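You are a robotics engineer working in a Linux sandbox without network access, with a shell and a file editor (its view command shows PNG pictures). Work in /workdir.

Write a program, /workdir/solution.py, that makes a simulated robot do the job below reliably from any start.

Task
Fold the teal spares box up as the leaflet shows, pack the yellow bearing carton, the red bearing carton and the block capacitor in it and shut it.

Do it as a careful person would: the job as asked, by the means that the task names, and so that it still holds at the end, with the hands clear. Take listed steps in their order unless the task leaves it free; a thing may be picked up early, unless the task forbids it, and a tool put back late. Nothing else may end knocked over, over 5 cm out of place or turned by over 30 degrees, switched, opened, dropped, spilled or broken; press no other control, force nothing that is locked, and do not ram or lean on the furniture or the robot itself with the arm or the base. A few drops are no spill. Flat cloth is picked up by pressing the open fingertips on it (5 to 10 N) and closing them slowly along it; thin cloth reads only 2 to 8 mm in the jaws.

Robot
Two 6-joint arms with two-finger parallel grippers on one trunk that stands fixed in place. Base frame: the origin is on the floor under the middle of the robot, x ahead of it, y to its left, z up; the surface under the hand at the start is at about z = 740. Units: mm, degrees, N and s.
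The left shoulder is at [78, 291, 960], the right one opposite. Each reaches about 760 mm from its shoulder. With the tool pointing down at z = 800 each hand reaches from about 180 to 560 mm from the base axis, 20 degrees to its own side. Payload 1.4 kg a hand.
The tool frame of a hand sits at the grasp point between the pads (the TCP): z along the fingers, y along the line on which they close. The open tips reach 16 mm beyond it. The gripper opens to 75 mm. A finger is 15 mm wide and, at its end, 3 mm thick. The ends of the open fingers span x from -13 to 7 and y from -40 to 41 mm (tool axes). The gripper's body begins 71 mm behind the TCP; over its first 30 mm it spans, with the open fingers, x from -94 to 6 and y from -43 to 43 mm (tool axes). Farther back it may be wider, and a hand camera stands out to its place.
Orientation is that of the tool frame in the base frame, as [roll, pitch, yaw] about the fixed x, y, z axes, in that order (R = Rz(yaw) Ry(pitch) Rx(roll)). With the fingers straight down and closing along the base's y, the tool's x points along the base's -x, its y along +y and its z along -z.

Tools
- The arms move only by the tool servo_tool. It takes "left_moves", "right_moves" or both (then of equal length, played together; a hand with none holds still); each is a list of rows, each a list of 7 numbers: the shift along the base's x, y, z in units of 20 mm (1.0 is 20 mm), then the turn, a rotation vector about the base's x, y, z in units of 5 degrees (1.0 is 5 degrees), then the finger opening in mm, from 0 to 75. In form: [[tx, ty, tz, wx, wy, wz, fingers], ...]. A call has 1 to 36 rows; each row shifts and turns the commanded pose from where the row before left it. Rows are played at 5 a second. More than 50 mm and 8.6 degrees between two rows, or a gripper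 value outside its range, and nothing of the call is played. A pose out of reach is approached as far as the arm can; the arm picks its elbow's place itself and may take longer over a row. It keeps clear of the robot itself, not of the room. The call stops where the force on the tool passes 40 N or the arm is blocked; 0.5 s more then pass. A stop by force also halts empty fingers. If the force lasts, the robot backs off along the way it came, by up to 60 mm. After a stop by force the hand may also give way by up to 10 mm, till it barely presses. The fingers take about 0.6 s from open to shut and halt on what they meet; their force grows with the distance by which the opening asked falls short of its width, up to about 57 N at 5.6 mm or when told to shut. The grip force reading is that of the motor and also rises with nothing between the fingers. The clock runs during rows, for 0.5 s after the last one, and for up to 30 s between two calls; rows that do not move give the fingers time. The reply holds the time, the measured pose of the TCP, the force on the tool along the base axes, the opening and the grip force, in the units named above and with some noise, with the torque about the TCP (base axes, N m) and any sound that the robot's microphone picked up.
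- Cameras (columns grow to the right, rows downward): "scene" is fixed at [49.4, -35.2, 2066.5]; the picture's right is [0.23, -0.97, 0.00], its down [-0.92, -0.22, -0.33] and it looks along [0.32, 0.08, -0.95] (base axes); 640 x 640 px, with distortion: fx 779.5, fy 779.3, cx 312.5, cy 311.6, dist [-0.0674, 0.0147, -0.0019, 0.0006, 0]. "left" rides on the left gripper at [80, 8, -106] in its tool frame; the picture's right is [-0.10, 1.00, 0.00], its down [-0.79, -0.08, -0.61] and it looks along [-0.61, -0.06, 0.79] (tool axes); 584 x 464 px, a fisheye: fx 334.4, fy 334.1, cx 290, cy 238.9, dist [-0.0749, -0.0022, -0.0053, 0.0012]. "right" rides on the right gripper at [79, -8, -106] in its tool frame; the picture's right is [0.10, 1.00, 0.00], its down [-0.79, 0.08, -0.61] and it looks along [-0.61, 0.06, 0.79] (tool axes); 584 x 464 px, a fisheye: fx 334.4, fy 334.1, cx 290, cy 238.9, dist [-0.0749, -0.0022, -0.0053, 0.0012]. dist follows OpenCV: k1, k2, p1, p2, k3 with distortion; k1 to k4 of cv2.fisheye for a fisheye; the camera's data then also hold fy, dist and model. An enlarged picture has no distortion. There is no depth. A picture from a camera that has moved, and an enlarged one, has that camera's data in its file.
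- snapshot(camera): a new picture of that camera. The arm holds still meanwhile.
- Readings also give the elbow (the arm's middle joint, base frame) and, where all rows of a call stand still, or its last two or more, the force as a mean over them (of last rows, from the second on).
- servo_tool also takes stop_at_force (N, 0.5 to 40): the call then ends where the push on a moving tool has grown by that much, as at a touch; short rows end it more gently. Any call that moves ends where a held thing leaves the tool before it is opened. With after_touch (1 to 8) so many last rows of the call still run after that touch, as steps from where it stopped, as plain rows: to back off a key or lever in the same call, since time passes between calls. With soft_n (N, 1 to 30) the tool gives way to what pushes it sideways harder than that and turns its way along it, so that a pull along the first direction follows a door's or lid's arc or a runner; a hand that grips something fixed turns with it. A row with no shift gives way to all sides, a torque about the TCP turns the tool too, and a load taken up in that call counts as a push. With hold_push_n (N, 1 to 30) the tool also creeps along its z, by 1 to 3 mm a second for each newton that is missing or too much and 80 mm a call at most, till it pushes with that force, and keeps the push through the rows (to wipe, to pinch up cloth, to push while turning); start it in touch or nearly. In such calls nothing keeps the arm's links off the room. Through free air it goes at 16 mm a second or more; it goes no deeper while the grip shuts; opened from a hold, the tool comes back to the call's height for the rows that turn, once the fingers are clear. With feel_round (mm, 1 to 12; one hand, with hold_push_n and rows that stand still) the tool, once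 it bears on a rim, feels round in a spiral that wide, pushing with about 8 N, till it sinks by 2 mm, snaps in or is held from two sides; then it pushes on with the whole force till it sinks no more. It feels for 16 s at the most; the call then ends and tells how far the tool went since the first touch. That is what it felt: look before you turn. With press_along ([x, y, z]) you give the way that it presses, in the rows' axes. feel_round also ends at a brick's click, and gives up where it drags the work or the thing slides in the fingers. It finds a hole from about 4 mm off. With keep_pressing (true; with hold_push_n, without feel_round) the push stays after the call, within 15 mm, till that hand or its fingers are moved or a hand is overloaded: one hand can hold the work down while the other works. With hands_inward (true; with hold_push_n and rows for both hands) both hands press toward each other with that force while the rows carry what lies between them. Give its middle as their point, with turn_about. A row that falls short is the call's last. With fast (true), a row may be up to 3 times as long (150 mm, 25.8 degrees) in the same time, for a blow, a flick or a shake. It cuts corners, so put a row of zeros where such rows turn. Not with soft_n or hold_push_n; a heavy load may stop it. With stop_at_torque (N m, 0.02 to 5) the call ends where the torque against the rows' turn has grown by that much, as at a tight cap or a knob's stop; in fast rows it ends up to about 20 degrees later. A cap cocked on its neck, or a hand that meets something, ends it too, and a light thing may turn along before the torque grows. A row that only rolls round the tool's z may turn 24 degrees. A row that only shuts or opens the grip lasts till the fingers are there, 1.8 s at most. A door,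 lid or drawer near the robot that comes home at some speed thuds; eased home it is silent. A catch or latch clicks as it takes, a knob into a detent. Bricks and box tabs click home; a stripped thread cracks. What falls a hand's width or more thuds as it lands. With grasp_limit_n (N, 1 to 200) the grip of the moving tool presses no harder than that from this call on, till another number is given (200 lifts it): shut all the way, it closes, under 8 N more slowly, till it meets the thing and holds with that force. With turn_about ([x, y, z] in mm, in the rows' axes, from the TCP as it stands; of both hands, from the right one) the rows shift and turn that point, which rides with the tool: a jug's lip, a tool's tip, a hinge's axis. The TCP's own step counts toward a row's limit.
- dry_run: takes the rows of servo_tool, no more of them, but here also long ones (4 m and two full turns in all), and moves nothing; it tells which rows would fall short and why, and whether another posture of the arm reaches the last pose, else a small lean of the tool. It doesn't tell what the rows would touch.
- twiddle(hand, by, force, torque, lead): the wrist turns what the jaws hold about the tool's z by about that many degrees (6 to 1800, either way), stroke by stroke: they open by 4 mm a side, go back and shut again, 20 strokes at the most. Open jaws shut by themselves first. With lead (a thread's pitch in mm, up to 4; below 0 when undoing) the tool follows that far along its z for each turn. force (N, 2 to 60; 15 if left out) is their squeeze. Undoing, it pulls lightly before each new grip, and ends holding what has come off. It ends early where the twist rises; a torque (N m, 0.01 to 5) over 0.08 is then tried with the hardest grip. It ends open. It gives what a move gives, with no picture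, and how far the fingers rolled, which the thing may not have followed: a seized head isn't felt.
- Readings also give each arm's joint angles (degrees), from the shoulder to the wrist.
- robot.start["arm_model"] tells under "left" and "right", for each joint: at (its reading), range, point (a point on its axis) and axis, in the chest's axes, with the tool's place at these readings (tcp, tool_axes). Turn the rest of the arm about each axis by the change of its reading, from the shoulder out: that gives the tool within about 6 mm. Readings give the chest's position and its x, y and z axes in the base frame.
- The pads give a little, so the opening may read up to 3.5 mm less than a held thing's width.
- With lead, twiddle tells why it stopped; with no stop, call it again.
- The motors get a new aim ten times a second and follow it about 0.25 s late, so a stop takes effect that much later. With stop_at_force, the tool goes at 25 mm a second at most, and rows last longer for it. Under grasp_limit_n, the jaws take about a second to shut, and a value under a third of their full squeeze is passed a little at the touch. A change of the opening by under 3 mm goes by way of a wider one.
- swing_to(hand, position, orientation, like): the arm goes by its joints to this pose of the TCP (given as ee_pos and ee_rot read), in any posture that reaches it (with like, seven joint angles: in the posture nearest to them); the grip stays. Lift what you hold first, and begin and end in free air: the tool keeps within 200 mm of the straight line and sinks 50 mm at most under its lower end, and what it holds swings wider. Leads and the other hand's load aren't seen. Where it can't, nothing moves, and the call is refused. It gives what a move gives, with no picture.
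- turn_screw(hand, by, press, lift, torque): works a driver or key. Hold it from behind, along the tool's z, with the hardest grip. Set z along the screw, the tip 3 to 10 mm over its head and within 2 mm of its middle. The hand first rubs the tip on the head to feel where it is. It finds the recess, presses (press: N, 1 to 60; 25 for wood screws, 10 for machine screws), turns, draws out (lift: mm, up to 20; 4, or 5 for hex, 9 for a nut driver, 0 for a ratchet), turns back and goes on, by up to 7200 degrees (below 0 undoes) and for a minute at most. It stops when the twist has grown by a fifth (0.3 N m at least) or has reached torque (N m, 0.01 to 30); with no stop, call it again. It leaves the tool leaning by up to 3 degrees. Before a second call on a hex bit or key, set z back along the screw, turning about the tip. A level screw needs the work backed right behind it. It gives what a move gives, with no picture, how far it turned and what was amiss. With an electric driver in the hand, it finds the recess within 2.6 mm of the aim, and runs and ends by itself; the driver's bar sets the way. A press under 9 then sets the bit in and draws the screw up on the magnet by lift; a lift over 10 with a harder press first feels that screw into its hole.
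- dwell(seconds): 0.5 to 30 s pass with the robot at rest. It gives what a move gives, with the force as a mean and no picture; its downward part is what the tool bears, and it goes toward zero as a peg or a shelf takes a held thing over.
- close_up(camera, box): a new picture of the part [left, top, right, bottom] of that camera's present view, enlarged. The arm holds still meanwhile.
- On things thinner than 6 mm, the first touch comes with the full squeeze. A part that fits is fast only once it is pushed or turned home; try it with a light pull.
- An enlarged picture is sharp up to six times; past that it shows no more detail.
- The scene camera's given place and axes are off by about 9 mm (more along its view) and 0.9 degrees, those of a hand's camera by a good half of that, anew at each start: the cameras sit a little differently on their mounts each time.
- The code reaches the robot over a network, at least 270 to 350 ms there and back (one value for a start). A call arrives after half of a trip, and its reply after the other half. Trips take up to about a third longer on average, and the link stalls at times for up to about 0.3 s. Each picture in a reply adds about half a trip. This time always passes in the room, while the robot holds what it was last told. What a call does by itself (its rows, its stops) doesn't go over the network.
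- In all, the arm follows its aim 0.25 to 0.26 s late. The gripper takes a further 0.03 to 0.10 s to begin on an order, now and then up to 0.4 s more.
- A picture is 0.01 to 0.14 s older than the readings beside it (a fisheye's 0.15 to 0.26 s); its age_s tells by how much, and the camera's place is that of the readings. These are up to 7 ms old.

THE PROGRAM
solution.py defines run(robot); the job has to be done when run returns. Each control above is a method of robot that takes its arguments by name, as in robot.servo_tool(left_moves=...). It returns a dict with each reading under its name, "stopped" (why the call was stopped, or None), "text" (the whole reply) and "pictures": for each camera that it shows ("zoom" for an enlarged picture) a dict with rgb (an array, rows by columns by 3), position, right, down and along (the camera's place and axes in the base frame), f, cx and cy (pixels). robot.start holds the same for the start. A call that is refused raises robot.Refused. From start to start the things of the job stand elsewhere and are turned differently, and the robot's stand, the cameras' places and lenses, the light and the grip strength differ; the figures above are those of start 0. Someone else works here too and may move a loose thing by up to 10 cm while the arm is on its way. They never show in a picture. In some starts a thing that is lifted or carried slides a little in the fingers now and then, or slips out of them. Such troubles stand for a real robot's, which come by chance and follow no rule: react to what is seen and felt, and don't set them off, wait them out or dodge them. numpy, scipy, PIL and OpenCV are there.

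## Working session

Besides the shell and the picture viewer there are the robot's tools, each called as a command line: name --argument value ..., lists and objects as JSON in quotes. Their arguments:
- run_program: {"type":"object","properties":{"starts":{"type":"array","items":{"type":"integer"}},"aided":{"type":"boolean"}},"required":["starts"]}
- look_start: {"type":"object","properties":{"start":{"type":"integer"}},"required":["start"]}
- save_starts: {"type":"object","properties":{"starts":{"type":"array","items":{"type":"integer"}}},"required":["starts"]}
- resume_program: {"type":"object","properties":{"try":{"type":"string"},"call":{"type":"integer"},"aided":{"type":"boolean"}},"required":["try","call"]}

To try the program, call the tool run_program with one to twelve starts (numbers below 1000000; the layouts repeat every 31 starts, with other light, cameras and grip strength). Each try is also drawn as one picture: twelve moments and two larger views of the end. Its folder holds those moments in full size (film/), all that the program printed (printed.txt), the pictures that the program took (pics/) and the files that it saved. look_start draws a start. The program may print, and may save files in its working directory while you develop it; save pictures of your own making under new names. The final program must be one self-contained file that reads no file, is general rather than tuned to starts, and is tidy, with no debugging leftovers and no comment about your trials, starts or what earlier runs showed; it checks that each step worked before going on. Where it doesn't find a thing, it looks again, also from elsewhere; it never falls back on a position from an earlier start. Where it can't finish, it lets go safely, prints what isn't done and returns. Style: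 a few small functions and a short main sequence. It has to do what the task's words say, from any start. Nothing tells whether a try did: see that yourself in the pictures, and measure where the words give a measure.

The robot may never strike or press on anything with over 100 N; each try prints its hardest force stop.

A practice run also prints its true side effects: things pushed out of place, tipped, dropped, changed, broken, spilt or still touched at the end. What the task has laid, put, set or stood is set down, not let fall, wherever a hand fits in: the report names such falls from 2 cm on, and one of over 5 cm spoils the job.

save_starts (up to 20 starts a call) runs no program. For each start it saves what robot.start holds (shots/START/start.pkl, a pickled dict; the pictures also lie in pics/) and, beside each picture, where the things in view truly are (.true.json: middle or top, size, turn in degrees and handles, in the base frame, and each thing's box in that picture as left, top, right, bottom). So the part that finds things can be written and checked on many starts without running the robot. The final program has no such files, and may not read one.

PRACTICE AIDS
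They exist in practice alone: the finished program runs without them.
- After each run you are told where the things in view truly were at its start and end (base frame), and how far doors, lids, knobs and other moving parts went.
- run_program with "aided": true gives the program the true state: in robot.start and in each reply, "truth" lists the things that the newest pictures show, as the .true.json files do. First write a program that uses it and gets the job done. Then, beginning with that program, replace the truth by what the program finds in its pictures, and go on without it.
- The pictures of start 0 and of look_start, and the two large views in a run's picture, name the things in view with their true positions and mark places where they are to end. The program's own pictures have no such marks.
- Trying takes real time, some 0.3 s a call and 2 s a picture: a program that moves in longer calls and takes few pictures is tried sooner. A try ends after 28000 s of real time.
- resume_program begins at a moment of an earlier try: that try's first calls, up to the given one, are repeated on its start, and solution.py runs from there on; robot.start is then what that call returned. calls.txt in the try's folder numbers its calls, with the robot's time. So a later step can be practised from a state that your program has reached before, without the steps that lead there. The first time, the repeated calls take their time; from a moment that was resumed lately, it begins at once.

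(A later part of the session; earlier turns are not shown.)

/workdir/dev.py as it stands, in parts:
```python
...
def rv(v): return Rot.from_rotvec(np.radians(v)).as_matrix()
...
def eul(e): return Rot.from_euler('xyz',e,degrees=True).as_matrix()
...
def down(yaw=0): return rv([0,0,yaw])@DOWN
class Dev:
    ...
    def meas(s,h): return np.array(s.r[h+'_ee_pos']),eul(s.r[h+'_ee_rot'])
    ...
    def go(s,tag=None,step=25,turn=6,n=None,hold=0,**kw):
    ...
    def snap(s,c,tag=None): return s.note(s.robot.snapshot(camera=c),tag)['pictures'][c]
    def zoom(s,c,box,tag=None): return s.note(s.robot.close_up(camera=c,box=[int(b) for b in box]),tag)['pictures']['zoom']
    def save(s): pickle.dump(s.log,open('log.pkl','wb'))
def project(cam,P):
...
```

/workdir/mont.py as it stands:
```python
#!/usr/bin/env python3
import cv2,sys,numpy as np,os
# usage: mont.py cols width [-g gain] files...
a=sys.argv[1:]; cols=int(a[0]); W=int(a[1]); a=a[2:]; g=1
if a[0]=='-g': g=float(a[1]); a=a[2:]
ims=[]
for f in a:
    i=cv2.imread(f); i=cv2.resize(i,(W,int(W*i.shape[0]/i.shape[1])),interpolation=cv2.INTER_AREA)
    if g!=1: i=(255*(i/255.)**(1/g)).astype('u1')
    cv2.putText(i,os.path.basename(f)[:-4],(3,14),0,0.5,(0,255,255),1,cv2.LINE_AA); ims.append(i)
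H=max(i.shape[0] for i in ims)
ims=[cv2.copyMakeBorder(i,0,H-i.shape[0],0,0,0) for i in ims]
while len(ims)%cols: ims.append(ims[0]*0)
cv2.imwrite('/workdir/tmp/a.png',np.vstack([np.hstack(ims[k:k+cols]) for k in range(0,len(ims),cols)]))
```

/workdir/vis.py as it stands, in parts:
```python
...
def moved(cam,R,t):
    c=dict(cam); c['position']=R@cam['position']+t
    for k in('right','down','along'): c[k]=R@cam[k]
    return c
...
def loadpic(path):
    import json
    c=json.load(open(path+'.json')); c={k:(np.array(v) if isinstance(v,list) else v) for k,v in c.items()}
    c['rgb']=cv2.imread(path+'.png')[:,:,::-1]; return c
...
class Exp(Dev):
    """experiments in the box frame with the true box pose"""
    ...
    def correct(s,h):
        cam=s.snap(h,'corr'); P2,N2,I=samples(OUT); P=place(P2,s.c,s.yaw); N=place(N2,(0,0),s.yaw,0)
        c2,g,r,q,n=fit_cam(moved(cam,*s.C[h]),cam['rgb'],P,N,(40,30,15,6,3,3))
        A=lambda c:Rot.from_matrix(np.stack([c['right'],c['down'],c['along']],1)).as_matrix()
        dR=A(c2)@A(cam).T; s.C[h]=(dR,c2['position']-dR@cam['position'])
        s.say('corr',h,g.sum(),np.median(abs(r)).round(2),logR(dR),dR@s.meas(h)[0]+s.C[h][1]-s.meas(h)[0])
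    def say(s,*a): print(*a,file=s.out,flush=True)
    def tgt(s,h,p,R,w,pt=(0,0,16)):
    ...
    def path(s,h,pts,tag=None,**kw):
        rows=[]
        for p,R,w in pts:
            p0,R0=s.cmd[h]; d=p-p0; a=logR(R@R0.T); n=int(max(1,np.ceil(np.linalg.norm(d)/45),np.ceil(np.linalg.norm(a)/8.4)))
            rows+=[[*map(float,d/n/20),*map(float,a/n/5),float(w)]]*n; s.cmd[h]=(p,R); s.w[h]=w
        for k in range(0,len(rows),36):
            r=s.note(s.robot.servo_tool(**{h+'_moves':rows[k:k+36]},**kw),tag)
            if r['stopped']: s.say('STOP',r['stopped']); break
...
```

run_program --starts '[13]' --aided true

```text
start 13: the program ran to its end; ended at 29 s after 28 calls; force stops 0; side effects: none; picture: runs/006_start13/film.png
truly, at the start (base frame, mm): teal spares box middle [425.0, -50.0, 741.0], turned -100.0 degrees; bearing carton middle [650.0, 260.0, 748.0], turned -152.0 degrees; teal spares box inside top [426.0, -50.0, 743.0], turned -100.0 degrees; bearing carton middle [395.0, 227.0, 748.0], turned -174.0 degrees; block capacitor middle [459.0, -247.0, 750.0], turned -63.0 degrees; teal spares box right front ear middle [311.0, -132.0, 741.0], turned to -0.0 degrees (shut 90.0, open 0.0); teal spares box right side middle [407.0, -149.0, 741.0], turned to -0.0 degrees (shut 90.0, open 0.0); teal spares box front wall middle [330.0, -33.0, 741.0], turned to -0.0 degrees (shut 90.0, open 0.0); teal spares box wall top middle [303.0, -28.0, 741.0], turned to -0.0 degrees (shut 90.0, open 0.0); teal spares box inner wall middle [277.0, -24.0, 741.0], turned to 0.0 degrees (shut 90.0, open 0.0); teal spares box left front ear middle [346.0, 66.0, 741.0], turned to -0.0 degrees (shut 90.0, open 0.0); teal spares box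 right back ear middle [501.0, -165.0, 741.0], turned to 0.0 degrees (shut 90.0, open 0.0); teal spares box left side middle [442.0, 50.0, 741.0], turned to -0.0 degrees (shut 90.0, open 0.0); teal spares box back wall middle [519.0, -66.0, 741.0], turned to -0.0 degrees (shut 90.0, open 0.0); teal spares box left back ear middle [536.0, 33.0, 741.0], turned to 0.0 degrees (shut 90.0, open 0.0); teal spares box right lid wing middle [595.0, -171.0, 741.0], turned to 0.0 degrees (shut 90.0, open 0.0)
truly, at the end (base frame, mm): teal spares box middle [425.0, -50.0, 741.0], turned -100.0 degrees; bearing carton middle [650.0, 260.0, 748.0], turned -152.0 degrees; teal spares box inside top [426.0, -50.0, 743.0], turned -100.0 degrees; bearing carton middle [395.0, 227.0, 748.0], turned -174.0 degrees; block capacitor middle [459.0, -247.0, 750.0], turned -63.0 degrees; teal spares box right side middle [407.0, -149.0, 741.0], turned to -0.0 degrees (shut 90.0, open 0.0); teal spares box left side middle [442.0, 50.0, 741.0], turned to -0.0 degrees (shut 90.0, open 0.0); teal spares box front wall middle [330.0, -33.0, 741.0], turned to -0.0 degrees (shut 90.0, open 0.0); teal spares box left front ear middle [346.0, 66.0, 741.0], turned to -0.0 degrees (shut 90.0, open 0.0); teal spares box right front ear middle [311.0, -132.0, 741.0], turned to -0.0 degrees (shut 90.0, open 0.0); teal spares box right back ear middle [501.0, -165.0, 741.0], turned to 0.0 degrees (shut 90.0, open 0.0); teal spares box wall top middle [303.0, -28.0, 741.0], turned to -0.0 degrees (shut 90.0, open 0.0); teal spares box back wall middle [519.0, -66.0, 741.0], turned to -0.0 degrees (shut 90.0, open 0.0); teal spares box left back ear middle [536.0, 33.0, 741.0], turned to 0.0 degrees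 (shut 90.0, open 0.0); teal spares box inner wall middle [277.0, -24.0, 741.0], turned to 0.0 degrees (shut 90.0, open 0.0); teal spares box right lid wing middle [595.0, -171.0, 741.0], turned to 0.0 degrees (shut 90.0, open 0.0)
truly, parts that move: teal spares box right front ear turns from 90 (shut) to 0 (open) degrees: -0 at the start, -0 to -0 on the way, -0 at the end; teal spares box right side turns from 90 (shut) to 0 (open) degrees: -0 at the start, -0 to -0 on the way, -0 at the end; teal spares box front wall turns from 90 (shut) to 0 (open) degrees: -0 at the start, -0 to -0 on the way, -0 at the end; teal spares box wall top turns from 90 (shut) to 0 (open) degrees: -0 at the start, -0 to -0 on the way, -0 at the end; teal spares box inner wall turns from 90 (shut) to 0 (open) degrees: 0 at the start, 0 to 0 on the way, 0 at the end; teal spares box left front ear turns from 90 (shut) to 0 (open) degrees: -0 at the start, -0 to -0 on the way, -0 at the end; teal spares box right back ear turns from 90 (shut) to 0 (open) degrees: 0 at the start, 0 to 0 on the way, 0 at the end; teal spares box left side turns from 90 (shut) to 0 (open) degrees: -0 at the start, -0 to -0 on the way, -0 at the end
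```

```bash
cd /workdir; R=$(ls -d runs/* | tail -1); cat $R/out.txt; ./mont.py 4 450 -g 1.3 $(ls $R/pics/*.png | tail -4)
```

```text
corr left 158 0.11 [ 1.6 -1.6 -0.5] [ 15.4  -9.6 -17.5]
corr right 190 0.1 [-0.5  2.6 -1.1] [ 4.3  1.  -5.2]
4 above l at [-1.  31.1  9.6] e [-1.   0.9 -2.4] F [ 8.  -3.2 -1.6] box [ 0.5 -0.4  1. ] y-0 t0  
4 above r at [   1.4 -135.    13.9] e [1.3 0.1 2. ] F [ 1.1 -1.1  2.1] box [ 0.5 -0.4  1. ] y-0 t0  
5 z6 l at [-0.8 29.7  6.8] e [-0.8 -0.3  0.8] F [-4.9  1.7  1.1] box [ 0.5 -0.4  1. ] y-0 t0  
6 z3 l at [ 0.5 29.4  6.4] e [ 0.5 -0.5  3.4] F [0.6 0.  0.6] box [ 0.5 -0.4  1. ] y-0 t0  
7 z0 l at [ 0.5 29.1  3. ] e [ 0.5 -0.8  3. ] F [ 1.9 -0.1  1.7] box [ 0.5 -0.4  1. ] y-0 t0  
8 z-3 l at [ 0.7 29.7  0.3] e [ 0.7 -0.2  3.3] F [-0.9 -0.1  1.7] box [ 0.5 -0.4  1. ] y-0 t0  
9 z-6 l at [ 1.1 28.7 -3. ] e [ 1.1 -1.2  3. ] F [-0.7  1.1  0.8] box [ 0.5 -0.4  1. ] y-0 t0  
10 z-9 l at [ 0.7 30.  -6.7] e [0.7 0.  2.3] F [-0.6 -0.   2.6] box [ 0.5 -0.4  1. ] y-0 t0  
11 z6 r at [   1.5 -134.9    8.1] e [1.4 0.2 2.2] F [-0.2 -0.3  1.3] box [ 0.5 -0.4  1. ] y-0 t0  
12 z3 r at [   1.2 -135.2    5.3] e [ 1.1 -0.1  2.4] F [-0.6 -0.6  2. ] box [ 0.5 -0.4  1. ] y-0 t0  
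13 z0 r at [   0.8 -135.6    2.1] e [ 0.8 -0.5  2.1] F [-5.6 -0.7  1.9] box [ 0.5 -0.4  1. ] y-0 t0  
14 z-3 r at [   0.9 -135.4   -0.6] e [ 0.8 -0.3  2.4] F [-0.2  0.5  0.8] box [ 0.5 -0.4  1. ] y-0 t0  
16 -128,-2 r at [  -0.4 -127.9   -0.4] e [-0.5  0.   1.6] F [ 1.1 -0.6  1.2] box [ 0.5 -0.4  1. ] y-0 t0  
17 -124,-2 r at [  -1.8 -125.4   -1.2] e [-1.7 -1.4  0.7] F [-2.6 -1.3 -0.2] box [ 0.5 -0.4  1. ] y-0 t0  
18 -120,-2 r at [  -1.8 -120.1   -0.4] e [-1.7 -0.3  1.5] F [-2.5 -1.6  1.4] box [ 0.5 -0.4  1. ] y-0 t0  
19 -116,-2 r at [  -1.  -116.1   -0.1] e [-1.  -0.2  1.9] F [ 2.7 -0.3 -1.3] box [ 0.5 -0.4  1. ] y-0 t0  
20 -116,3 r at [  -2.4 -117.     0. ] e [-2.1 -1.1 -3. ] F [ 1.2 -0.5 -1.4] box [ 0.5 -0.4  1. ] y-0 t0  
21 -116,8 r at [  -1.6 -115.6    5.8] e [-1.4  0.3 -2.2] F [ 1.5 -1.  -1.4] box [ 0.5 -0.4  1. ] y-0 t0  
23 -115,13 r at [  -2.9 -114.6   10.1] e [-2.5  0.3 -2.9] F [ 0.8  0.5 -2.1] box [ 0.5 -0.4  1. ] y-0 t0  
24 -110,18 r at [  -1.9 -110.8   14.7] e [-1.6 -0.8 -3.3] F [ 2.6  1.7 -4.4] box [ 0.5 -0.4  1. ] y-0 t0  
25 -100,20 r at [  -4.6 -100.4   16.1] e [-4.1 -0.4 -4.1] F [-1.9 -0.8 -0.3] box [ 0.5 -0.4  1. ] y-0 t0  
27 back r at [  -0.8 -133.4   17.2] e [-0.7  1.7 -2.8] F [ 2.5  0.5 -1.4] box [ 0.5 -0.4  1. ] y-0 t0  
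```

View /workdir/tmp/a.png

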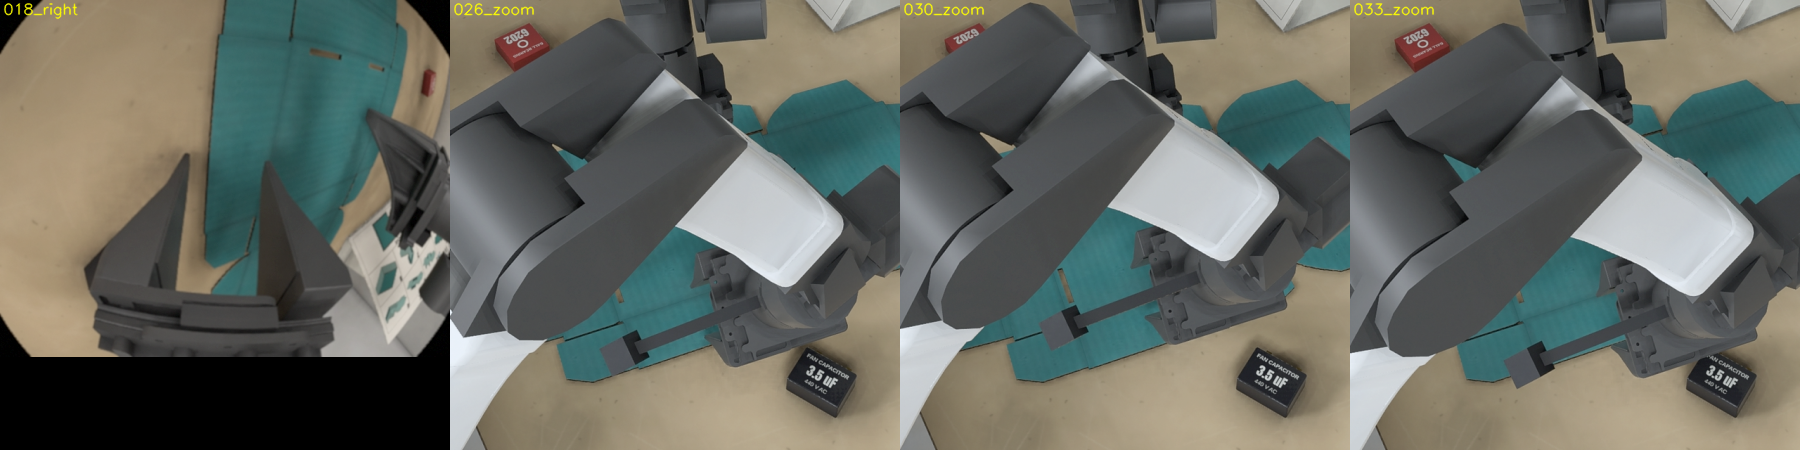

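```bash
cd /workdir; cat > solution.py <<'E'
import sys,time; sys.path.insert(0,'/workdir')
from vis import *
def run(robot):
    D=Dev(robot); sc=robot.start['pictures']['scene']
    D.go(left=([300,300,1000],down(),75),right=([330,-450,900],down(),75),step=45,hold=2)
    D.snap('right'); D.zoom('right',[150,140,440,370]); D.zoom('right',[165,170,245,250]); D.zoom('right',[340,180,420,260])
    p=np.array([330,-400,1000.]); 
    v=p-sc['position']; v/=np.linalg.norm(v); az=np.degrees(np.arctan2(v[1],v[0])); el=np.degrees(np.arcsin(-v[2])); ax=np.array([-np.sin(np.radians(az)),np.cos(np.radians(az)),0])
    for yaw,w in[(az-90,0),(az,0),(az,75)]:
        D.go(right=(p,rv(ax*el)@down(yaw),w),hold=3,step=45,turn=8)
        c=project(sc,D.meas('right')[0]+[0,0,35])
        D.zoom('scene',[c[0]-130,c[1]-130,c[0]+130,c[1]+130])
    D.save()
E
```

```text
(no output)
```

run_program --starts '[8]'

```text
start 8: the program ran to its end; ended at 15 s after 11 calls; force stops 0; side effects: none; picture: runs/007_start8/film.png
truly, at the start (base frame, mm): teal spares box middle [490.0, -126.0, 741.0], turned 10.0 degrees; bearing carton middle [505.0, 255.0, 748.0], turned 77.0 degrees; teal spares box inside top [490.0, -124.0, 743.0], turned 10.0 degrees; bearing carton middle [604.0, 102.0, 748.0], turned 28.0 degrees; block capacitor middle [397.0, -317.0, 750.0], turned -80.0 degrees; teal spares box left lid wing middle [370.0, 46.0, 741.0], turned to 0.0 degrees (shut 90.0, open 0.0); teal spares box lid flap middle [445.0, 142.0, 741.0], turned to 0.0 degrees (shut 90.0, open 0.0); teal spares box left side middle [391.0, -143.0, 741.0], turned to -0.0 degrees (shut 90.0, open 0.0); teal spares box lid middle [459.0, 58.0, 741.0], turned to 0.0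 degrees (shut 90.0, open 0.0); teal spares box left back ear middle [375.0, -49.0, 741.0], turned to 0.0 degrees (shut 90.0, open 0.0); teal spares box left front ear middle [407.0, -239.0, 741.0], turned to -0.0 degrees (shut 90.0, open 0.0); teal spares box back wall middle [474.0, -32.0, 741.0], turned to -0.0 degrees (shut 90.0, open 0.0); teal spares box right lid wing middle [548.0, 76.0, 741.0], turned to 0.0 degrees (shut 90.0, open 0.0); teal spares box front wall middle [506.0, -220.0, 741.0], turned to -0.0 degrees (shut 90.0, open 0.0); teal spares box wall top middle [511.0, -247.0, 741.0], turned to -0.0 degrees (shut 90.0, open 0.0); teal spares box inner wall middle [515.0, -274.0, 741.0], turned to 0.0 degrees (shut 90.0, open 0.0)
truly, at the end (base frame, mm): teal spares box middle [490.0, -126.0, 741.0], turned 10.0 degrees; bearing carton middle [505.0, 255.0, 748.0], turned 77.0 degrees; teal spares box inside top [490.0, -124.0, 743.0], turned 10.0 degrees; bearing carton middle [604.0, 102.0, 748.0], turned 28.0 degrees; block capacitor middle [397.0, -317.0, 750.0], turned -80.0 degrees; teal spares box left front ear middle [407.0, -239.0, 741.0], turned to -0.0 degrees (shut 90.0, open 0.0); teal spares box lid flap middle [445.0, 142.0, 741.0], turned to 0.0 degrees (shut 90.0, open 0.0); teal spares box inner wall middle [515.0, -274.0, 741.0], turned to 0.0 degrees (shut 90.0, open 0.0); teal spares box wall top middle [511.0, -247.0, 741.0], turned to -0.0 degrees (shut 90.0, open 0.0); teal spares box front wall middle [506.0, -220.0, 741.0], turned to -0.0 degrees (shut 90.0, open 0.0); teal spares box left lid wing middle [370.0, 46.0, 741.0], turned to 0.0 degrees (shut 90.0, open 0.0); teal spares box left side middle [391.0, -143.0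, 741.0], turned to -0.0 degrees (shut 90.0, open 0.0); teal spares box lid middle [459.0, 58.0, 741.0], turned to 0.0 degrees (shut 90.0, open 0.0); teal spares box right lid wing middle [548.0, 76.0, 741.0], turned to 0.0 degrees (shut 90.0, open 0.0); teal spares box right front ear middle [606.0, -205.0, 741.0], turned to -0.0 degrees (shut 90.0, open 0.0); teal spares box left back ear middle [375.0, -49.0, 741.0], turned to 0.0 degrees (shut 90.0, open 0.0)
truly, parts that move: teal spares box left lid wing turns from 90 (shut) to 0 (open) degrees: 0 at the start, 0 to 0 on the way, 0 at the end; teal spares box lid flap turns from 90 (shut) to 0 (open) degrees: 0 at the start, 0 to 0 on the way, 0 at the end; teal spares box left side turns from 90 (shut) to 0 (open) degrees: -0 at the start, -0 to -0 on the way, -0 at the end; teal spares box lid turns from 90 (shut) to 0 (open) degrees: 0 at the start, 0 to 0 on the way, 0 at the end; teal spares box left back ear turns from 90 (shut) to 0 (open) degrees: 0 at the start, 0 to 0 on the way, 0 at the end; teal spares box left front ear turns from 90 (shut) to 0 (open) degrees: -0 at the start, -0 to -0 on the way, -0 at the end; teal spares box back wall turns from 90 (shut) to 0 (open) degrees: -0 at the start, -0 to -0 on the way, -0 at the end; teal spares box right lid wing turns from 90 (shut) to 0 (open) degrees: 0 at the start, 0 to 0 on the way, 0 at the end
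```

```bash
cd /workdir; R=$(ls -d runs/* | tail -1); ./mont.py 3 600 -g 1.6 $R/pics/*zoom.png
```

```text
(no output)
```

View /workdir/tmp/a.png

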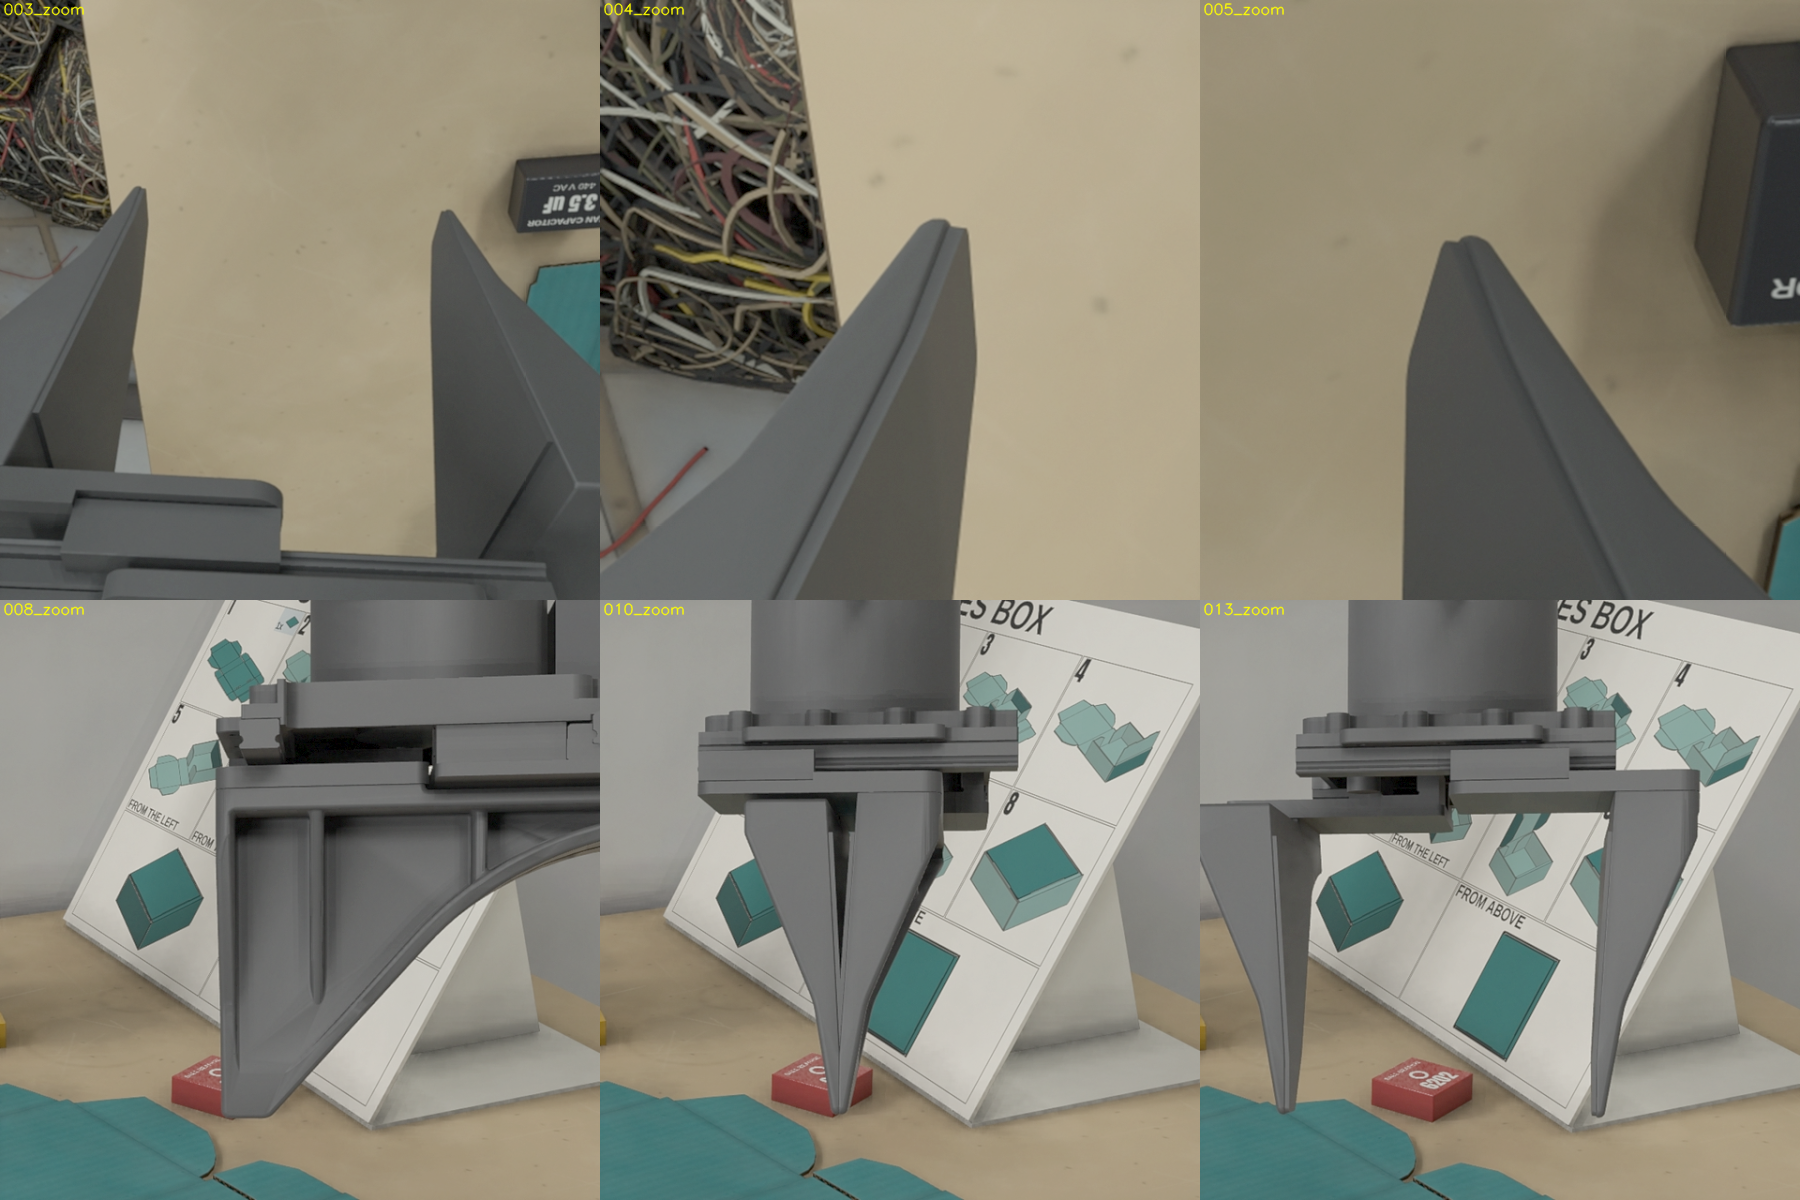

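```bash
cd /workdir
cat >> vis.py <<'E'
def rays(cam,uv):
    uv=np.asarray(uv,float); a=(uv[...,0]-cam['cx'])/cam['f']; b=(uv[...,1]-cam['cy'])/cam.get('fy',cam['f'])
    if cam.get('model')=='fisheye':
        d=np.hypot(a,b)+1e-9; t=d.copy(); k=cam['dist']
        for _ in range(8): t2=t*t; t=d/(1+t2*(k[0]+t2*(k[1]+t2*(k[2]+t2*k[3]))))
        v=np.stack([a/d*np.sin(t),b/d*np.sin(t),np.cos(t)],-1)
    else:
        v=np.stack([a,b,a*0+1],-1); v/=np.linalg.norm(v,axis=-1,keepdims=True)
    return v@np.stack([cam['right'],cam['down'],cam['along']])
def find_tip(cam,P):
    """apex of the dark finger near the projection of P"""
    c=project(cam,P); k=cam['f']/334; r=int(34*k); x0,y0=int(c[0])-r,int(c[1])-r
    im=cam['rgb'][y0:y0+2*r,x0:x0+2*r].astype('f4'); z=4 if k<1.5 else 2
    im=cv2.resize(im,None,fx=z,fy=z,interpolation=cv2.INTER_CUBIC)
    s=im/(im.sum(-1,keepdims=True)+20); ch=s[...,1]-s[...,0], s[...,1]-s[...,2]
    lin=np.maximum(im[...,1]+im[...,2]-2*im[...,0],(im[...,0]+im[...,1]-2*im[...,2]))
    lo=np.percentile(lin[-10:],15); hi=np.median(lin[:r*z//2])
    m=(lin<(lo+hi)/2).astype('u1'); m=cv2.morphologyEx(m,cv2.MORPH_OPEN,np.ones((3,3),'u1'))
    n,lab,st,_=cv2.connectedComponentsWithStats(m); ids=[i for i in range(1,n) if st[i,1]+st[i,3]==m.shape[0]]
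    if not ids: return None
    m=lab==max(ids,key=lambda i:st[i,4]); ys,xs=np.nonzero(m); top=ys.min()
    w=m.sum(1)/(z*k); 
    if w[min(len(w)-1,top+int(6*z*k))]>14 or top<3: return None
    y=np.argmax(w>=3); sel=(ys>=y)&(ys<y+3*z*k)
    return np.array([x0+(xs[sel].mean()+.5)/z-.5,y0+(y+.5)/z-.5])
TIP=np.array([[5.3,-38.9,15.7],[5.3,38.9,15.7]])
def mount(cam,p,R):
    tips=[find_tip(cam,p+R@t) for t in TIP]
    if any(t is None for t in tips): return None
    d=rays(cam,np.array(tips))@R; o=R.T@(cam['position']-p)
    def res(x): return np.r_[np.cross(d@rv(x[3:]).T,TIP-o-x[:3]).ravel()/.15,x[:3]/5,x[3:]/.4]
    return least_squares(res,np.zeros(6)).x
E
cat > tmp/tips.py <<'E'
import sys; sys.path.insert(0,'/workdir')
from vis import *
np.set_printoptions(precision=2)
for h in('left','right'):
    X=[];ims=[]
    for s in range(31):
        st=pickle.load(open(f'shots/{s}/start.pkl','rb')); cam=st['pictures'][h]
        x=mount(cam,np.array(st[h+'_ee_pos']),eul(st[h+'_ee_rot']))
        if x is not None: X.append(np.r_[s,x])
    X=np.array(X); print(h,len(X),np.median(X,0)[1:],X.std(0)[1:]); print(X[X[:,0]==13],X[X[:,0]==0],X[X[:,0]==6])
for s in(0,6):
  L=pickle.load(open('tmp/cal1.pkl','rb'))
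  for h in('left','right'):
    X=[mount(loadpic(f),np.array(v['l'][h+'_ee_pos']),eul(v['l'][h+'_ee_rot'])) for (s_,f),v in L.items() if s_==s and v['h']==h and v['l'][h+'_width']>70]
    X=np.array([x for x in X if x is not None]); print(s,h,len(X),np.median(X,0),X.std(0))
E
python3 tmp/tips.py
```

```text
left 24 [-0.54 -1.68  2.2   0.02 -0.    0.03] [5.52 3.39 7.51 0.85 0.06 1.43]
[[ 13.   -17.23  -2.25  16.6    0.    -0.1   -0.01]] [[ 0.    1.47  0.39  3.67 -0.07  0.05  0.09]] []
right 22 [-3.9  -0.25  2.24 -0.07 -0.03  0.13] [5.93 3.54 7.08 0.93 0.04 1.65]
[] [[ 0.    1.01 -0.71  0.09  0.17  0.01 -0.25]] [[ 6.    5.23 -4.45 -4.5   0.43  0.03 -0.56]]
0 left 5 [ 0.64  0.67  4.19  0.02  0.04 -0.05] [0.76 0.25 0.28 0.08 0.01 0.13]
0 right 6 [ 0.76 -0.89  0.29  0.21  0.01 -0.3 ] [0.54 0.45 0.09 0.04 0.01 0.07]
6 left 6 [ 6.32 -1.34 -3.25 -0.12  0.06  0.25] [3.79 1.41 6.02 0.14 0.01 0.16]
6 right 8 [ 5.06 -4.63 -4.38  0.51  0.03 -0.69] [0.23 0.17 0.23 0.07 0.   0.11]
```

```bash
cd /workdir; python3 - <<'E'
s=open('vis.py').read()
s=s.replace("cam=s.snap(h,'corr'); P2","cam=s.snap(h,'corr'); p,R=s.meas(h); x=s.M[h]; Q=R@rv(x[3:])@R.T; cam=moved(cam,Q,cam['position']-Q@cam['position']+R@x[:3]); P2")
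s=s.replace("    def say(s,*a)","""    def calm(s,h):
        if not hasattr(s,'M'): s.M={}
        s.M[h]=mount(s.zoom(h,[130,95,460,390]),*s.meas(h)); s.say('mount',h,s.M[h])
    def say(s,*a)""")
open('vis.py','w').write(s)
E
cat > solution.py <<'E'
import sys,time; sys.path.insert(0,'/workdir')
from vis import *
def run(robot):
    c,yaw=pickle.load(open('/workdir/tmp/boxposes.pkl','rb'))[13]
    D=Exp(robot,c,yaw); T=D.tgt; L,Rr='left','right'
    RL=rv([-20,0,0])@down(0); RR=rv([30,0,0])@down(0); pt=(-1,-20,16)
    D.go(left=T(L,(0,30,70),RL,75),right=T(Rr,(0,-140,60),RR,75,pt),hold=2,step=40)
    for h in(L,Rr): D.calm(h); D.correct(h)
    D.go(left=T(L,(0,30,12),RL,0),right=T(Rr,(0,-135,12),RR,40,pt)); D.st(L,'above'); D.st(Rr,'above',pt)
    for z in (3,0,-3,-6,-9):
        D.go(left=T(L,(0,30,z),RL,0)); D.st(L,f'z{z}')
    for z in (3,0,-3,-5):
        D.go(right=T(Rr,(0,-135,z),RR,40,pt)); D.st(Rr,f'z{z}',pt)
    for v,z in[(-128,-3),(-124,-3),(-120,-3),(-116,-3),(-116,3),(-116,8),(-115,13),(-110,18),(-100,20)]:
        D.go(right=T(Rr,(0,v,z),RR,40,pt)); D.st(Rr,f'{v},{z}',pt)
        if z in(8,20) or v==-116: D.snap(Rr)
    D.go(right=T(Rr,(0,-135,20),RR,40,pt)); D.st(Rr,'back',pt)
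    D.save()
E
```

```text
(no output)
```

run_program --starts '[13]' --aided true

```text
start 13: the program crashed; ended at 4 s after 3 calls; force stops 0; side effects: none; picture: runs/008_start13/film.png
truly, at the start (base frame, mm): teal spares box middle [425.0, -50.0, 741.0], turned -100.0 degrees; bearing carton middle [650.0, 260.0, 748.0], turned -152.0 degrees; teal spares box inside top [426.0, -50.0, 743.0], turned -100.0 degrees; bearing carton middle [395.0, 227.0, 748.0], turned -174.0 degrees; block capacitor middle [459.0, -247.0, 750.0], turned -63.0 degrees; teal spares box right front ear middle [311.0, -132.0, 741.0], turned to -0.0 degrees (shut 90.0, open 0.0); teal spares box right side middle [407.0, -149.0, 741.0], turned to -0.0 degrees (shut 90.0, open 0.0); teal spares box front wall middle [330.0, -33.0, 741.0], turned to -0.0 degrees (shut 90.0, open 0.0); teal spares box wall top middle [303.0, -28.0, 741.0], turned to -0.0 degrees (shut 90.0, open 0.0); teal spares box inner wall middle [277.0, -24.0, 741.0], turned to 0.0 degrees (shut 90.0, open 0.0); teal spares box left front ear middle [346.0, 66.0, 741.0], turned to -0.0 degrees (shut 90.0, open 0.0); teal spares box right back ear middle [501.0, -165.0, 741.0], turned to 0.0 degrees (shut 90.0, open 0.0); teal spares box left side middle [442.0, 50.0, 741.0], turned to -0.0 degrees (shut 90.0, open 0.0); teal spares box back wall middle [519.0, -66.0, 741.0], turned to -0.0 degrees (shut 90.0, open 0.0); teal spares box left back ear middle [536.0, 33.0, 741.0], turned to 0.0 degrees (shut 90.0, open 0.0); teal spares box right lid wing middle [595.0, -171.0, 741.0], turned to 0.0 degrees (shut 90.0, open 0.0)
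truly, at the end (base frame, mm): teal spares box middle [425.0, -50.0, 741.0], turned -100.0 degrees; bearing carton middle [650.0, 260.0, 748.0], turned -152.0 degrees; teal spares box inside top [426.0, -50.0, 743.0], turned -100.0 degrees; bearing carton middle [395.0, 227.0, 748.0], turned -174.0 degrees; block capacitor middle [459.0, -247.0, 750.0], turned -63.0 degrees; teal spares box right side middle [407.0, -149.0, 741.0], turned to -0.0 degrees (shut 90.0, open 0.0); teal spares box left side middle [442.0, 50.0, 741.0], turned to -0.0 degrees (shut 90.0, open 0.0); teal spares box front wall middle [330.0, -33.0, 741.0], turned to -0.0 degrees (shut 90.0, open 0.0); teal spares box right back ear middle [501.0, -165.0, 741.0], turned to 0.0 degrees (shut 90.0, open 0.0); teal spares box right front ear middle [311.0, -132.0, 741.0], turned to -0.0 degrees (shut 90.0, open 0.0); teal spares box back wall middle [519.0, -66.0, 741.0], turned to -0.0 degrees (shut 90.0, open 0.0); teal spares box left back ear middle [536.0, 33.0, 741.0], turned to 0.0 degrees (shut 90.0, open 0.0); teal spares box left front ear middle [346.0, 66.0, 741.0], turned to -0.0 degrees (shut 90.0, open 0.0); teal spares box wall top middle [303.0, -28.0, 741.0], turned to -0.0 degrees (shut 90.0, open 0.0); teal spares box inner wall middle [277.0, -24.0, 741.0], turned to 0.0 degrees (shut 90.0, open 0.0); teal spares box lid middle [608.0, -82.0, 741.0], turned to 0.0 degrees (shut 90.0, open 0.0)
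truly, parts that move: teal spares box right front ear turns from 90 (shut) to 0 (open) degrees: -0 at the start, -0 to -0 on the way, -0 at the end; teal spares box right side turns from 90 (shut) to 0 (open) degrees: -0 at the start, -0 to -0 on the way, -0 at the end; teal spares box front wall turns from 90 (shut) to 0 (open) degrees: -0 at the start, -0 to -0 on the way, -0 at the end; teal spares box wall top turns from 90 (shut) to 0 (open) degrees: -0 at the start, -0 to -0 on the way, -0 at the end; teal spares box inner wall turns from 90 (shut) to 0 (open) degrees: 0 at the start, 0 to 0 on the way, 0 at the end; teal spares box left front ear turns from 90 (shut) to 0 (open) degrees: -0 at the start, -0 to -0 on the way, -0 at the end; teal spares box right back ear turns from 90 (shut) to 0 (open) degrees: 0 at the start, 0 to 0 on the way, 0 at the end; teal spares box left side turns from 90 (shut) to 0 (open) degrees: -0 at the start, -0 to -0 on the way, -0 at the end
Traceback (most recent call last):
  File "solution.py", line 8, in run
    for h in(L,Rr): D.calm(h); D.correct(h)
                               ~~~~~~~~~^^^
  File "/workdir/vis.py", line 56, in correct
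    cam=s.snap(h,'corr'); p,R=s.meas(h); x=s.M[h]; Q=R@rv(x[3:])@R.T; cam=moved(cam,Q,cam['position']-Q@cam['position']+R@x[:3]); P2,N2,I=samples(OUT); P=place(P2,s.c,s.yaw); N=place(N2,(0,0),s.yaw,0)
                                                          ~^^^^
TypeError: 'NoneType' object is not subscriptable
```

```bash
cd /workdir; R=$(ls -d runs/* | tail -1); cat $R/out.txt; ./mont.py 4 450 -g 1.3 $(ls $R/pics/*.png | tail -4)
```

```text
mount left None
```

View /workdir/tmp/a.png

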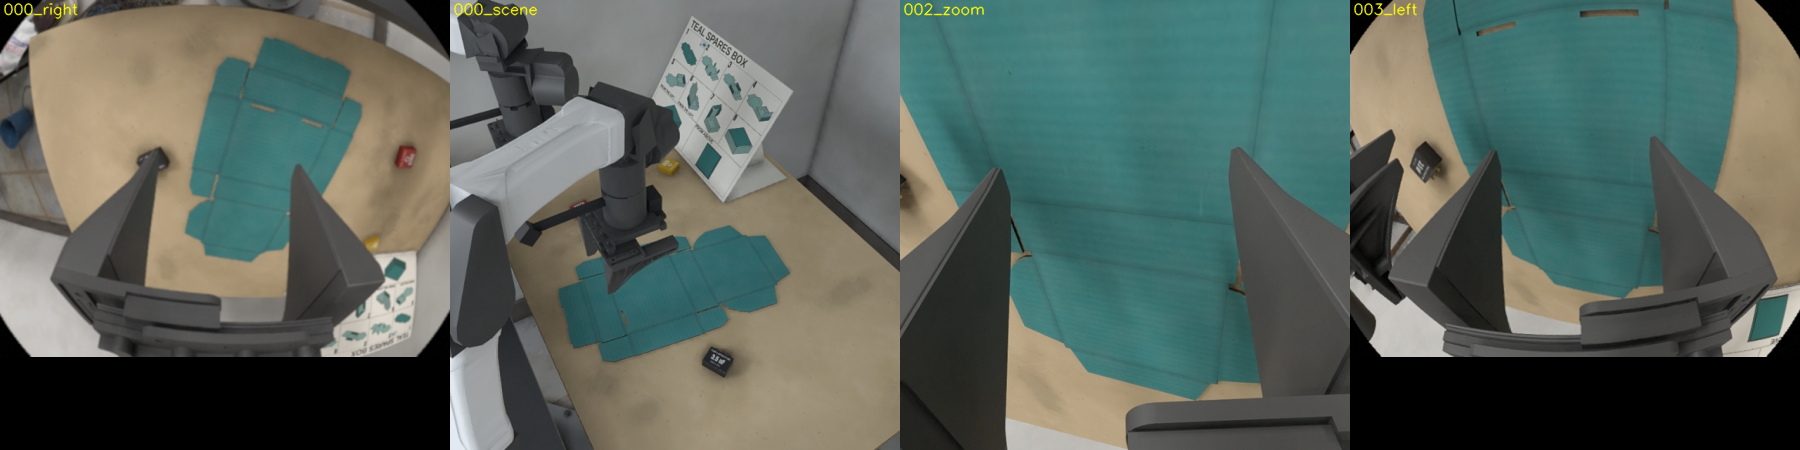

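```bash
cd /workdir; python3 - <<'E'
s=open('vis.py').read()
a=s.index('def find_tip'); b=s.index('TIP=np')
s=s[:a]+'''def find_tip(cam,P):
    """apex of the grey finger near the projection of P"""
    k=cam['f']/334; c=project(cam,P); r=45*k; z=2/k
    M=np.array([[1/z,0,c[0]-r],[0,1/z,c[1]-r]]); n=180
    im=cv2.warpAffine(cv2.GaussianBlur(cam['rgb'].astype('f4'),(0,0),.7),M,(n,n),flags=cv2.INTER_CUBIC|cv2.WARP_INVERSE_MAP,borderMode=cv2.BORDER_REPLICATE)
    chroma=im.max(-1)-im.min(-1); sat=chroma/(im.max(-1)+15)
    m=cv2.morphologyEx((sat<.2).astype('u1'),cv2.MORPH_OPEN,np.ones((3,3),'u1'))
    _,lab,st,_=cv2.connectedComponentsWithStats(m); ids=[i for i in range(1,len(st)) if st[i,1]+st[i,3]==n]
    if not ids: return None
    m=lab==max(ids,key=lambda i:st[i,4]); y=np.argmax(m.any(1)); x=int(np.nonzero(m[y])[0].mean())
    if y<14 or y>n-25 or not 14<x<n-14 or m[y+12].sum()>30: return None
    bg=np.median(im[y-12:y-7,x-6:x+7],(0,1)); fg=np.median(im[y+8:y+14][m[y+8:y+14]],0)
    ax=(bg-bg.mean()); ax/=ax@(bg-fg)
    a=cv2.resize((im[y-8:y+12,x-12:x+13]-fg)@ax,None,fx=4,fy=4,interpolation=cv2.INTER_CUBIC)<.5
    y1=np.argmax(a.sum(1)>=24); xs=np.nonzero(a[y1:y1+24])[1]
    if not len(xs): return None
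    return M@[x-12+(xs.mean()+.5)/4-.5,y-8+y1/4-.5,1]
'''+s[b:]
open('vis.py','w').write(s)
E
cat >> tmp/tips.py <<'E'
l=pickle.load(open('runs/006_start13/log.pkl','rb'))[0]
for f in('002_zoom','003_left'): print(mount(loadpic('runs/008_start13/pics/'+f),np.array(l['left_ee_pos']),eul(l['left_ee_rot'])))
E
python3 tmp/tips.py
```

```text
left 27 [-1.79 -0.46  2.18  0.03 -0.01 -0.07] [5.2  3.29 5.86 1.04 0.06 1.93]
[[ 13.   -17.4   -2.36  16.9   -0.04  -0.1    0.07]] [[ 0.    1.52  0.39  3.73 -0.07  0.05  0.1 ]] [[ 6.    5.42 -0.46 -4.42  0.65  0.04 -0.98]]
right 25 [-2.99 -0.55  1.87 -0.07 -0.02  0.1 ] [5.15 3.3  5.8  0.72 0.05 1.29]
[] [[ 0.    1.01 -0.7   0.1   0.11  0.01 -0.15]] [[ 6.    5.15 -4.44 -4.54  0.44  0.03 -0.59]]
0 left 8 [ 0.09  0.49  4.2  -0.06  0.03  0.08] [4.17 1.87 6.17 0.65 0.02 1.08]
0 right 8 [ 0.52 -0.75  0.47  0.23  0.01 -0.32] [3.91 1.26 2.09 1.12 0.04 2.07]
6 left 8 [ 5.71 -0.79 -2.94 -0.09  0.05  0.19] [1.68 0.63 2.01 0.18 0.01 0.3 ]
6 right 8 [ 5.14 -4.63 -4.36  0.48  0.03 -0.64] [0.22 0.17 0.22 0.03 0.   0.04]
[-17.03  -2.33  17.54   0.03  -0.09  -0.05]
[-17.12  -2.21  17.4    0.03  -0.09  -0.05]
```

run_program --starts '[13]' --aided true

```text
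start 13: the program ran to its end; ended at 29 s after 29 calls; force stops 0; side effects: spares box is still touched; picture: runs/009_start13/film.png
truly, at the start (base frame, mm): teal spares box middle [425.0, -50.0, 741.0], turned -100.0 degrees; bearing carton middle [650.0, 260.0, 748.0], turned -152.0 degrees; teal spares box inside top [426.0, -50.0, 743.0], turned -100.0 degrees; bearing carton middle [395.0, 227.0, 748.0], turned -174.0 degrees; block capacitor middle [459.0, -247.0, 750.0], turned -63.0 degrees; teal spares box right front ear middle [311.0, -132.0, 741.0], turned to -0.0 degrees (shut 90.0, open 0.0); teal spares box right side middle [407.0, -149.0, 741.0], turned to -0.0 degrees (shut 90.0, open 0.0); teal spares box front wall middle [330.0, -33.0, 741.0], turned to -0.0 degrees (shut 90.0, open 0.0); teal spares box wall top middle [303.0, -28.0, 741.0], turned to -0.0 degrees (shut 90.0, open 0.0); teal spares box inner wall middle [277.0, -24.0, 741.0], turned to 0.0 degrees (shut 90.0, open 0.0); teal spares box left front ear middle [346.0, 66.0, 741.0], turned to -0.0 degrees (shut 90.0, open 0.0); teal spares box right back ear middle [501.0, -165.0, 741.0], turned to 0.0 degrees (shut 90.0, open 0.0); teal spares box left side middle [442.0, 50.0, 741.0], turned to -0.0 degrees (shut 90.0, open 0.0); teal spares box back wall middle [519.0, -66.0, 741.0], turned to -0.0 degrees (shut 90.0, open 0.0); teal spares box left back ear middle [536.0, 33.0, 741.0], turned to 0.0 degrees (shut 90.0, open 0.0); teal spares box right lid wing middle [595.0, -171.0, 741.0], turned to 0.0 degrees (shut 90.0, open 0.0)
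truly, at the end (base frame, mm): teal spares box middle [425.0, -50.0, 741.0], turned -100.0 degrees; bearing carton middle [650.0, 260.0, 748.0], turned -152.0 degrees; teal spares box inside top [426.0, -50.0, 743.0], turned -100.0 degrees; bearing carton middle [395.0, 227.0, 748.0], turned -174.0 degrees; block capacitor middle [459.0, -247.0, 750.0], turned -63.0 degrees; teal spares box right side middle [407.0, -149.0, 741.0], turned to 0.0 degrees (shut 90.0, open 0.0); teal spares box left side middle [442.0, 49.0, 742.0], turned to 0.0 degrees (shut 90.0, open 0.0); teal spares box back wall middle [519.0, -66.0, 741.0], turned to 0.0 degrees (shut 90.0, open 0.0); teal spares box right back ear middle [501.0, -165.0, 742.0], turned to 0.0 degrees (shut 90.0, open 0.0); teal spares box front wall middle [330.0, -33.0, 741.0], turned to 0.0 degrees (shut 90.0, open 0.0); teal spares box right front ear middle [311.0, -132.0, 742.0], turned to 0.0 degrees (shut 90.0, open 0.0); teal spares box left back ear middle [536.0, 33.0, 742.0], turned to 0.0 degrees (shut 90.0, open 0.0); teal spares box left front ear middle [346.0, 66.0, 742.0], turned to 0.0 degrees (shut 90.0, open 0.0); teal spares box wall top middle [303.0, -29.0, 742.0], turned to -0.0 degrees (shut 90.0, open 0.0); teal spares box inner wall middle [277.0, -24.0, 742.0], turned to -0.0 degrees (shut 90.0, open 0.0); teal spares box lid middle [608.0, -82.0, 741.0], turned to -0.0 degrees (shut 90.0, open 0.0)
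truly, parts that move: teal spares box right front ear turns from 90 (shut) to 0 (open) degrees: -0 at the start, -0 to -0 on the way, 0 at the end; teal spares box right side turns from 90 (shut) to 0 (open) degrees: -0 at the start, -0 to -0 on the way, 0 at the end; teal spares box front wall turns from 90 (shut) to 0 (open) degrees: -0 at the start, -0 to -0 on the way, 0 at the end; teal spares box wall top turns from 90 (shut) to 0 (open) degrees: -0 at the start, -0 to -0 on the way, -0 at the end; teal spares box inner wall turns from 90 (shut) to 0 (open) degrees: 0 at the start, 0 to 0 on the way, -0 at the end; teal spares box left front ear turns from 90 (shut) to 0 (open) degrees: -0 at the start, -0 to -0 on the way, 0 at the end; teal spares box right back ear turns from 90 (shut) to 0 (open) degrees: 0 at the start, 0 to 0 on the way, 0 at the end; teal spares box left side turns from 90 (shut) to 0 (open) degrees: -0 at the start, -0 to -0 on the way, 0 at the end
```

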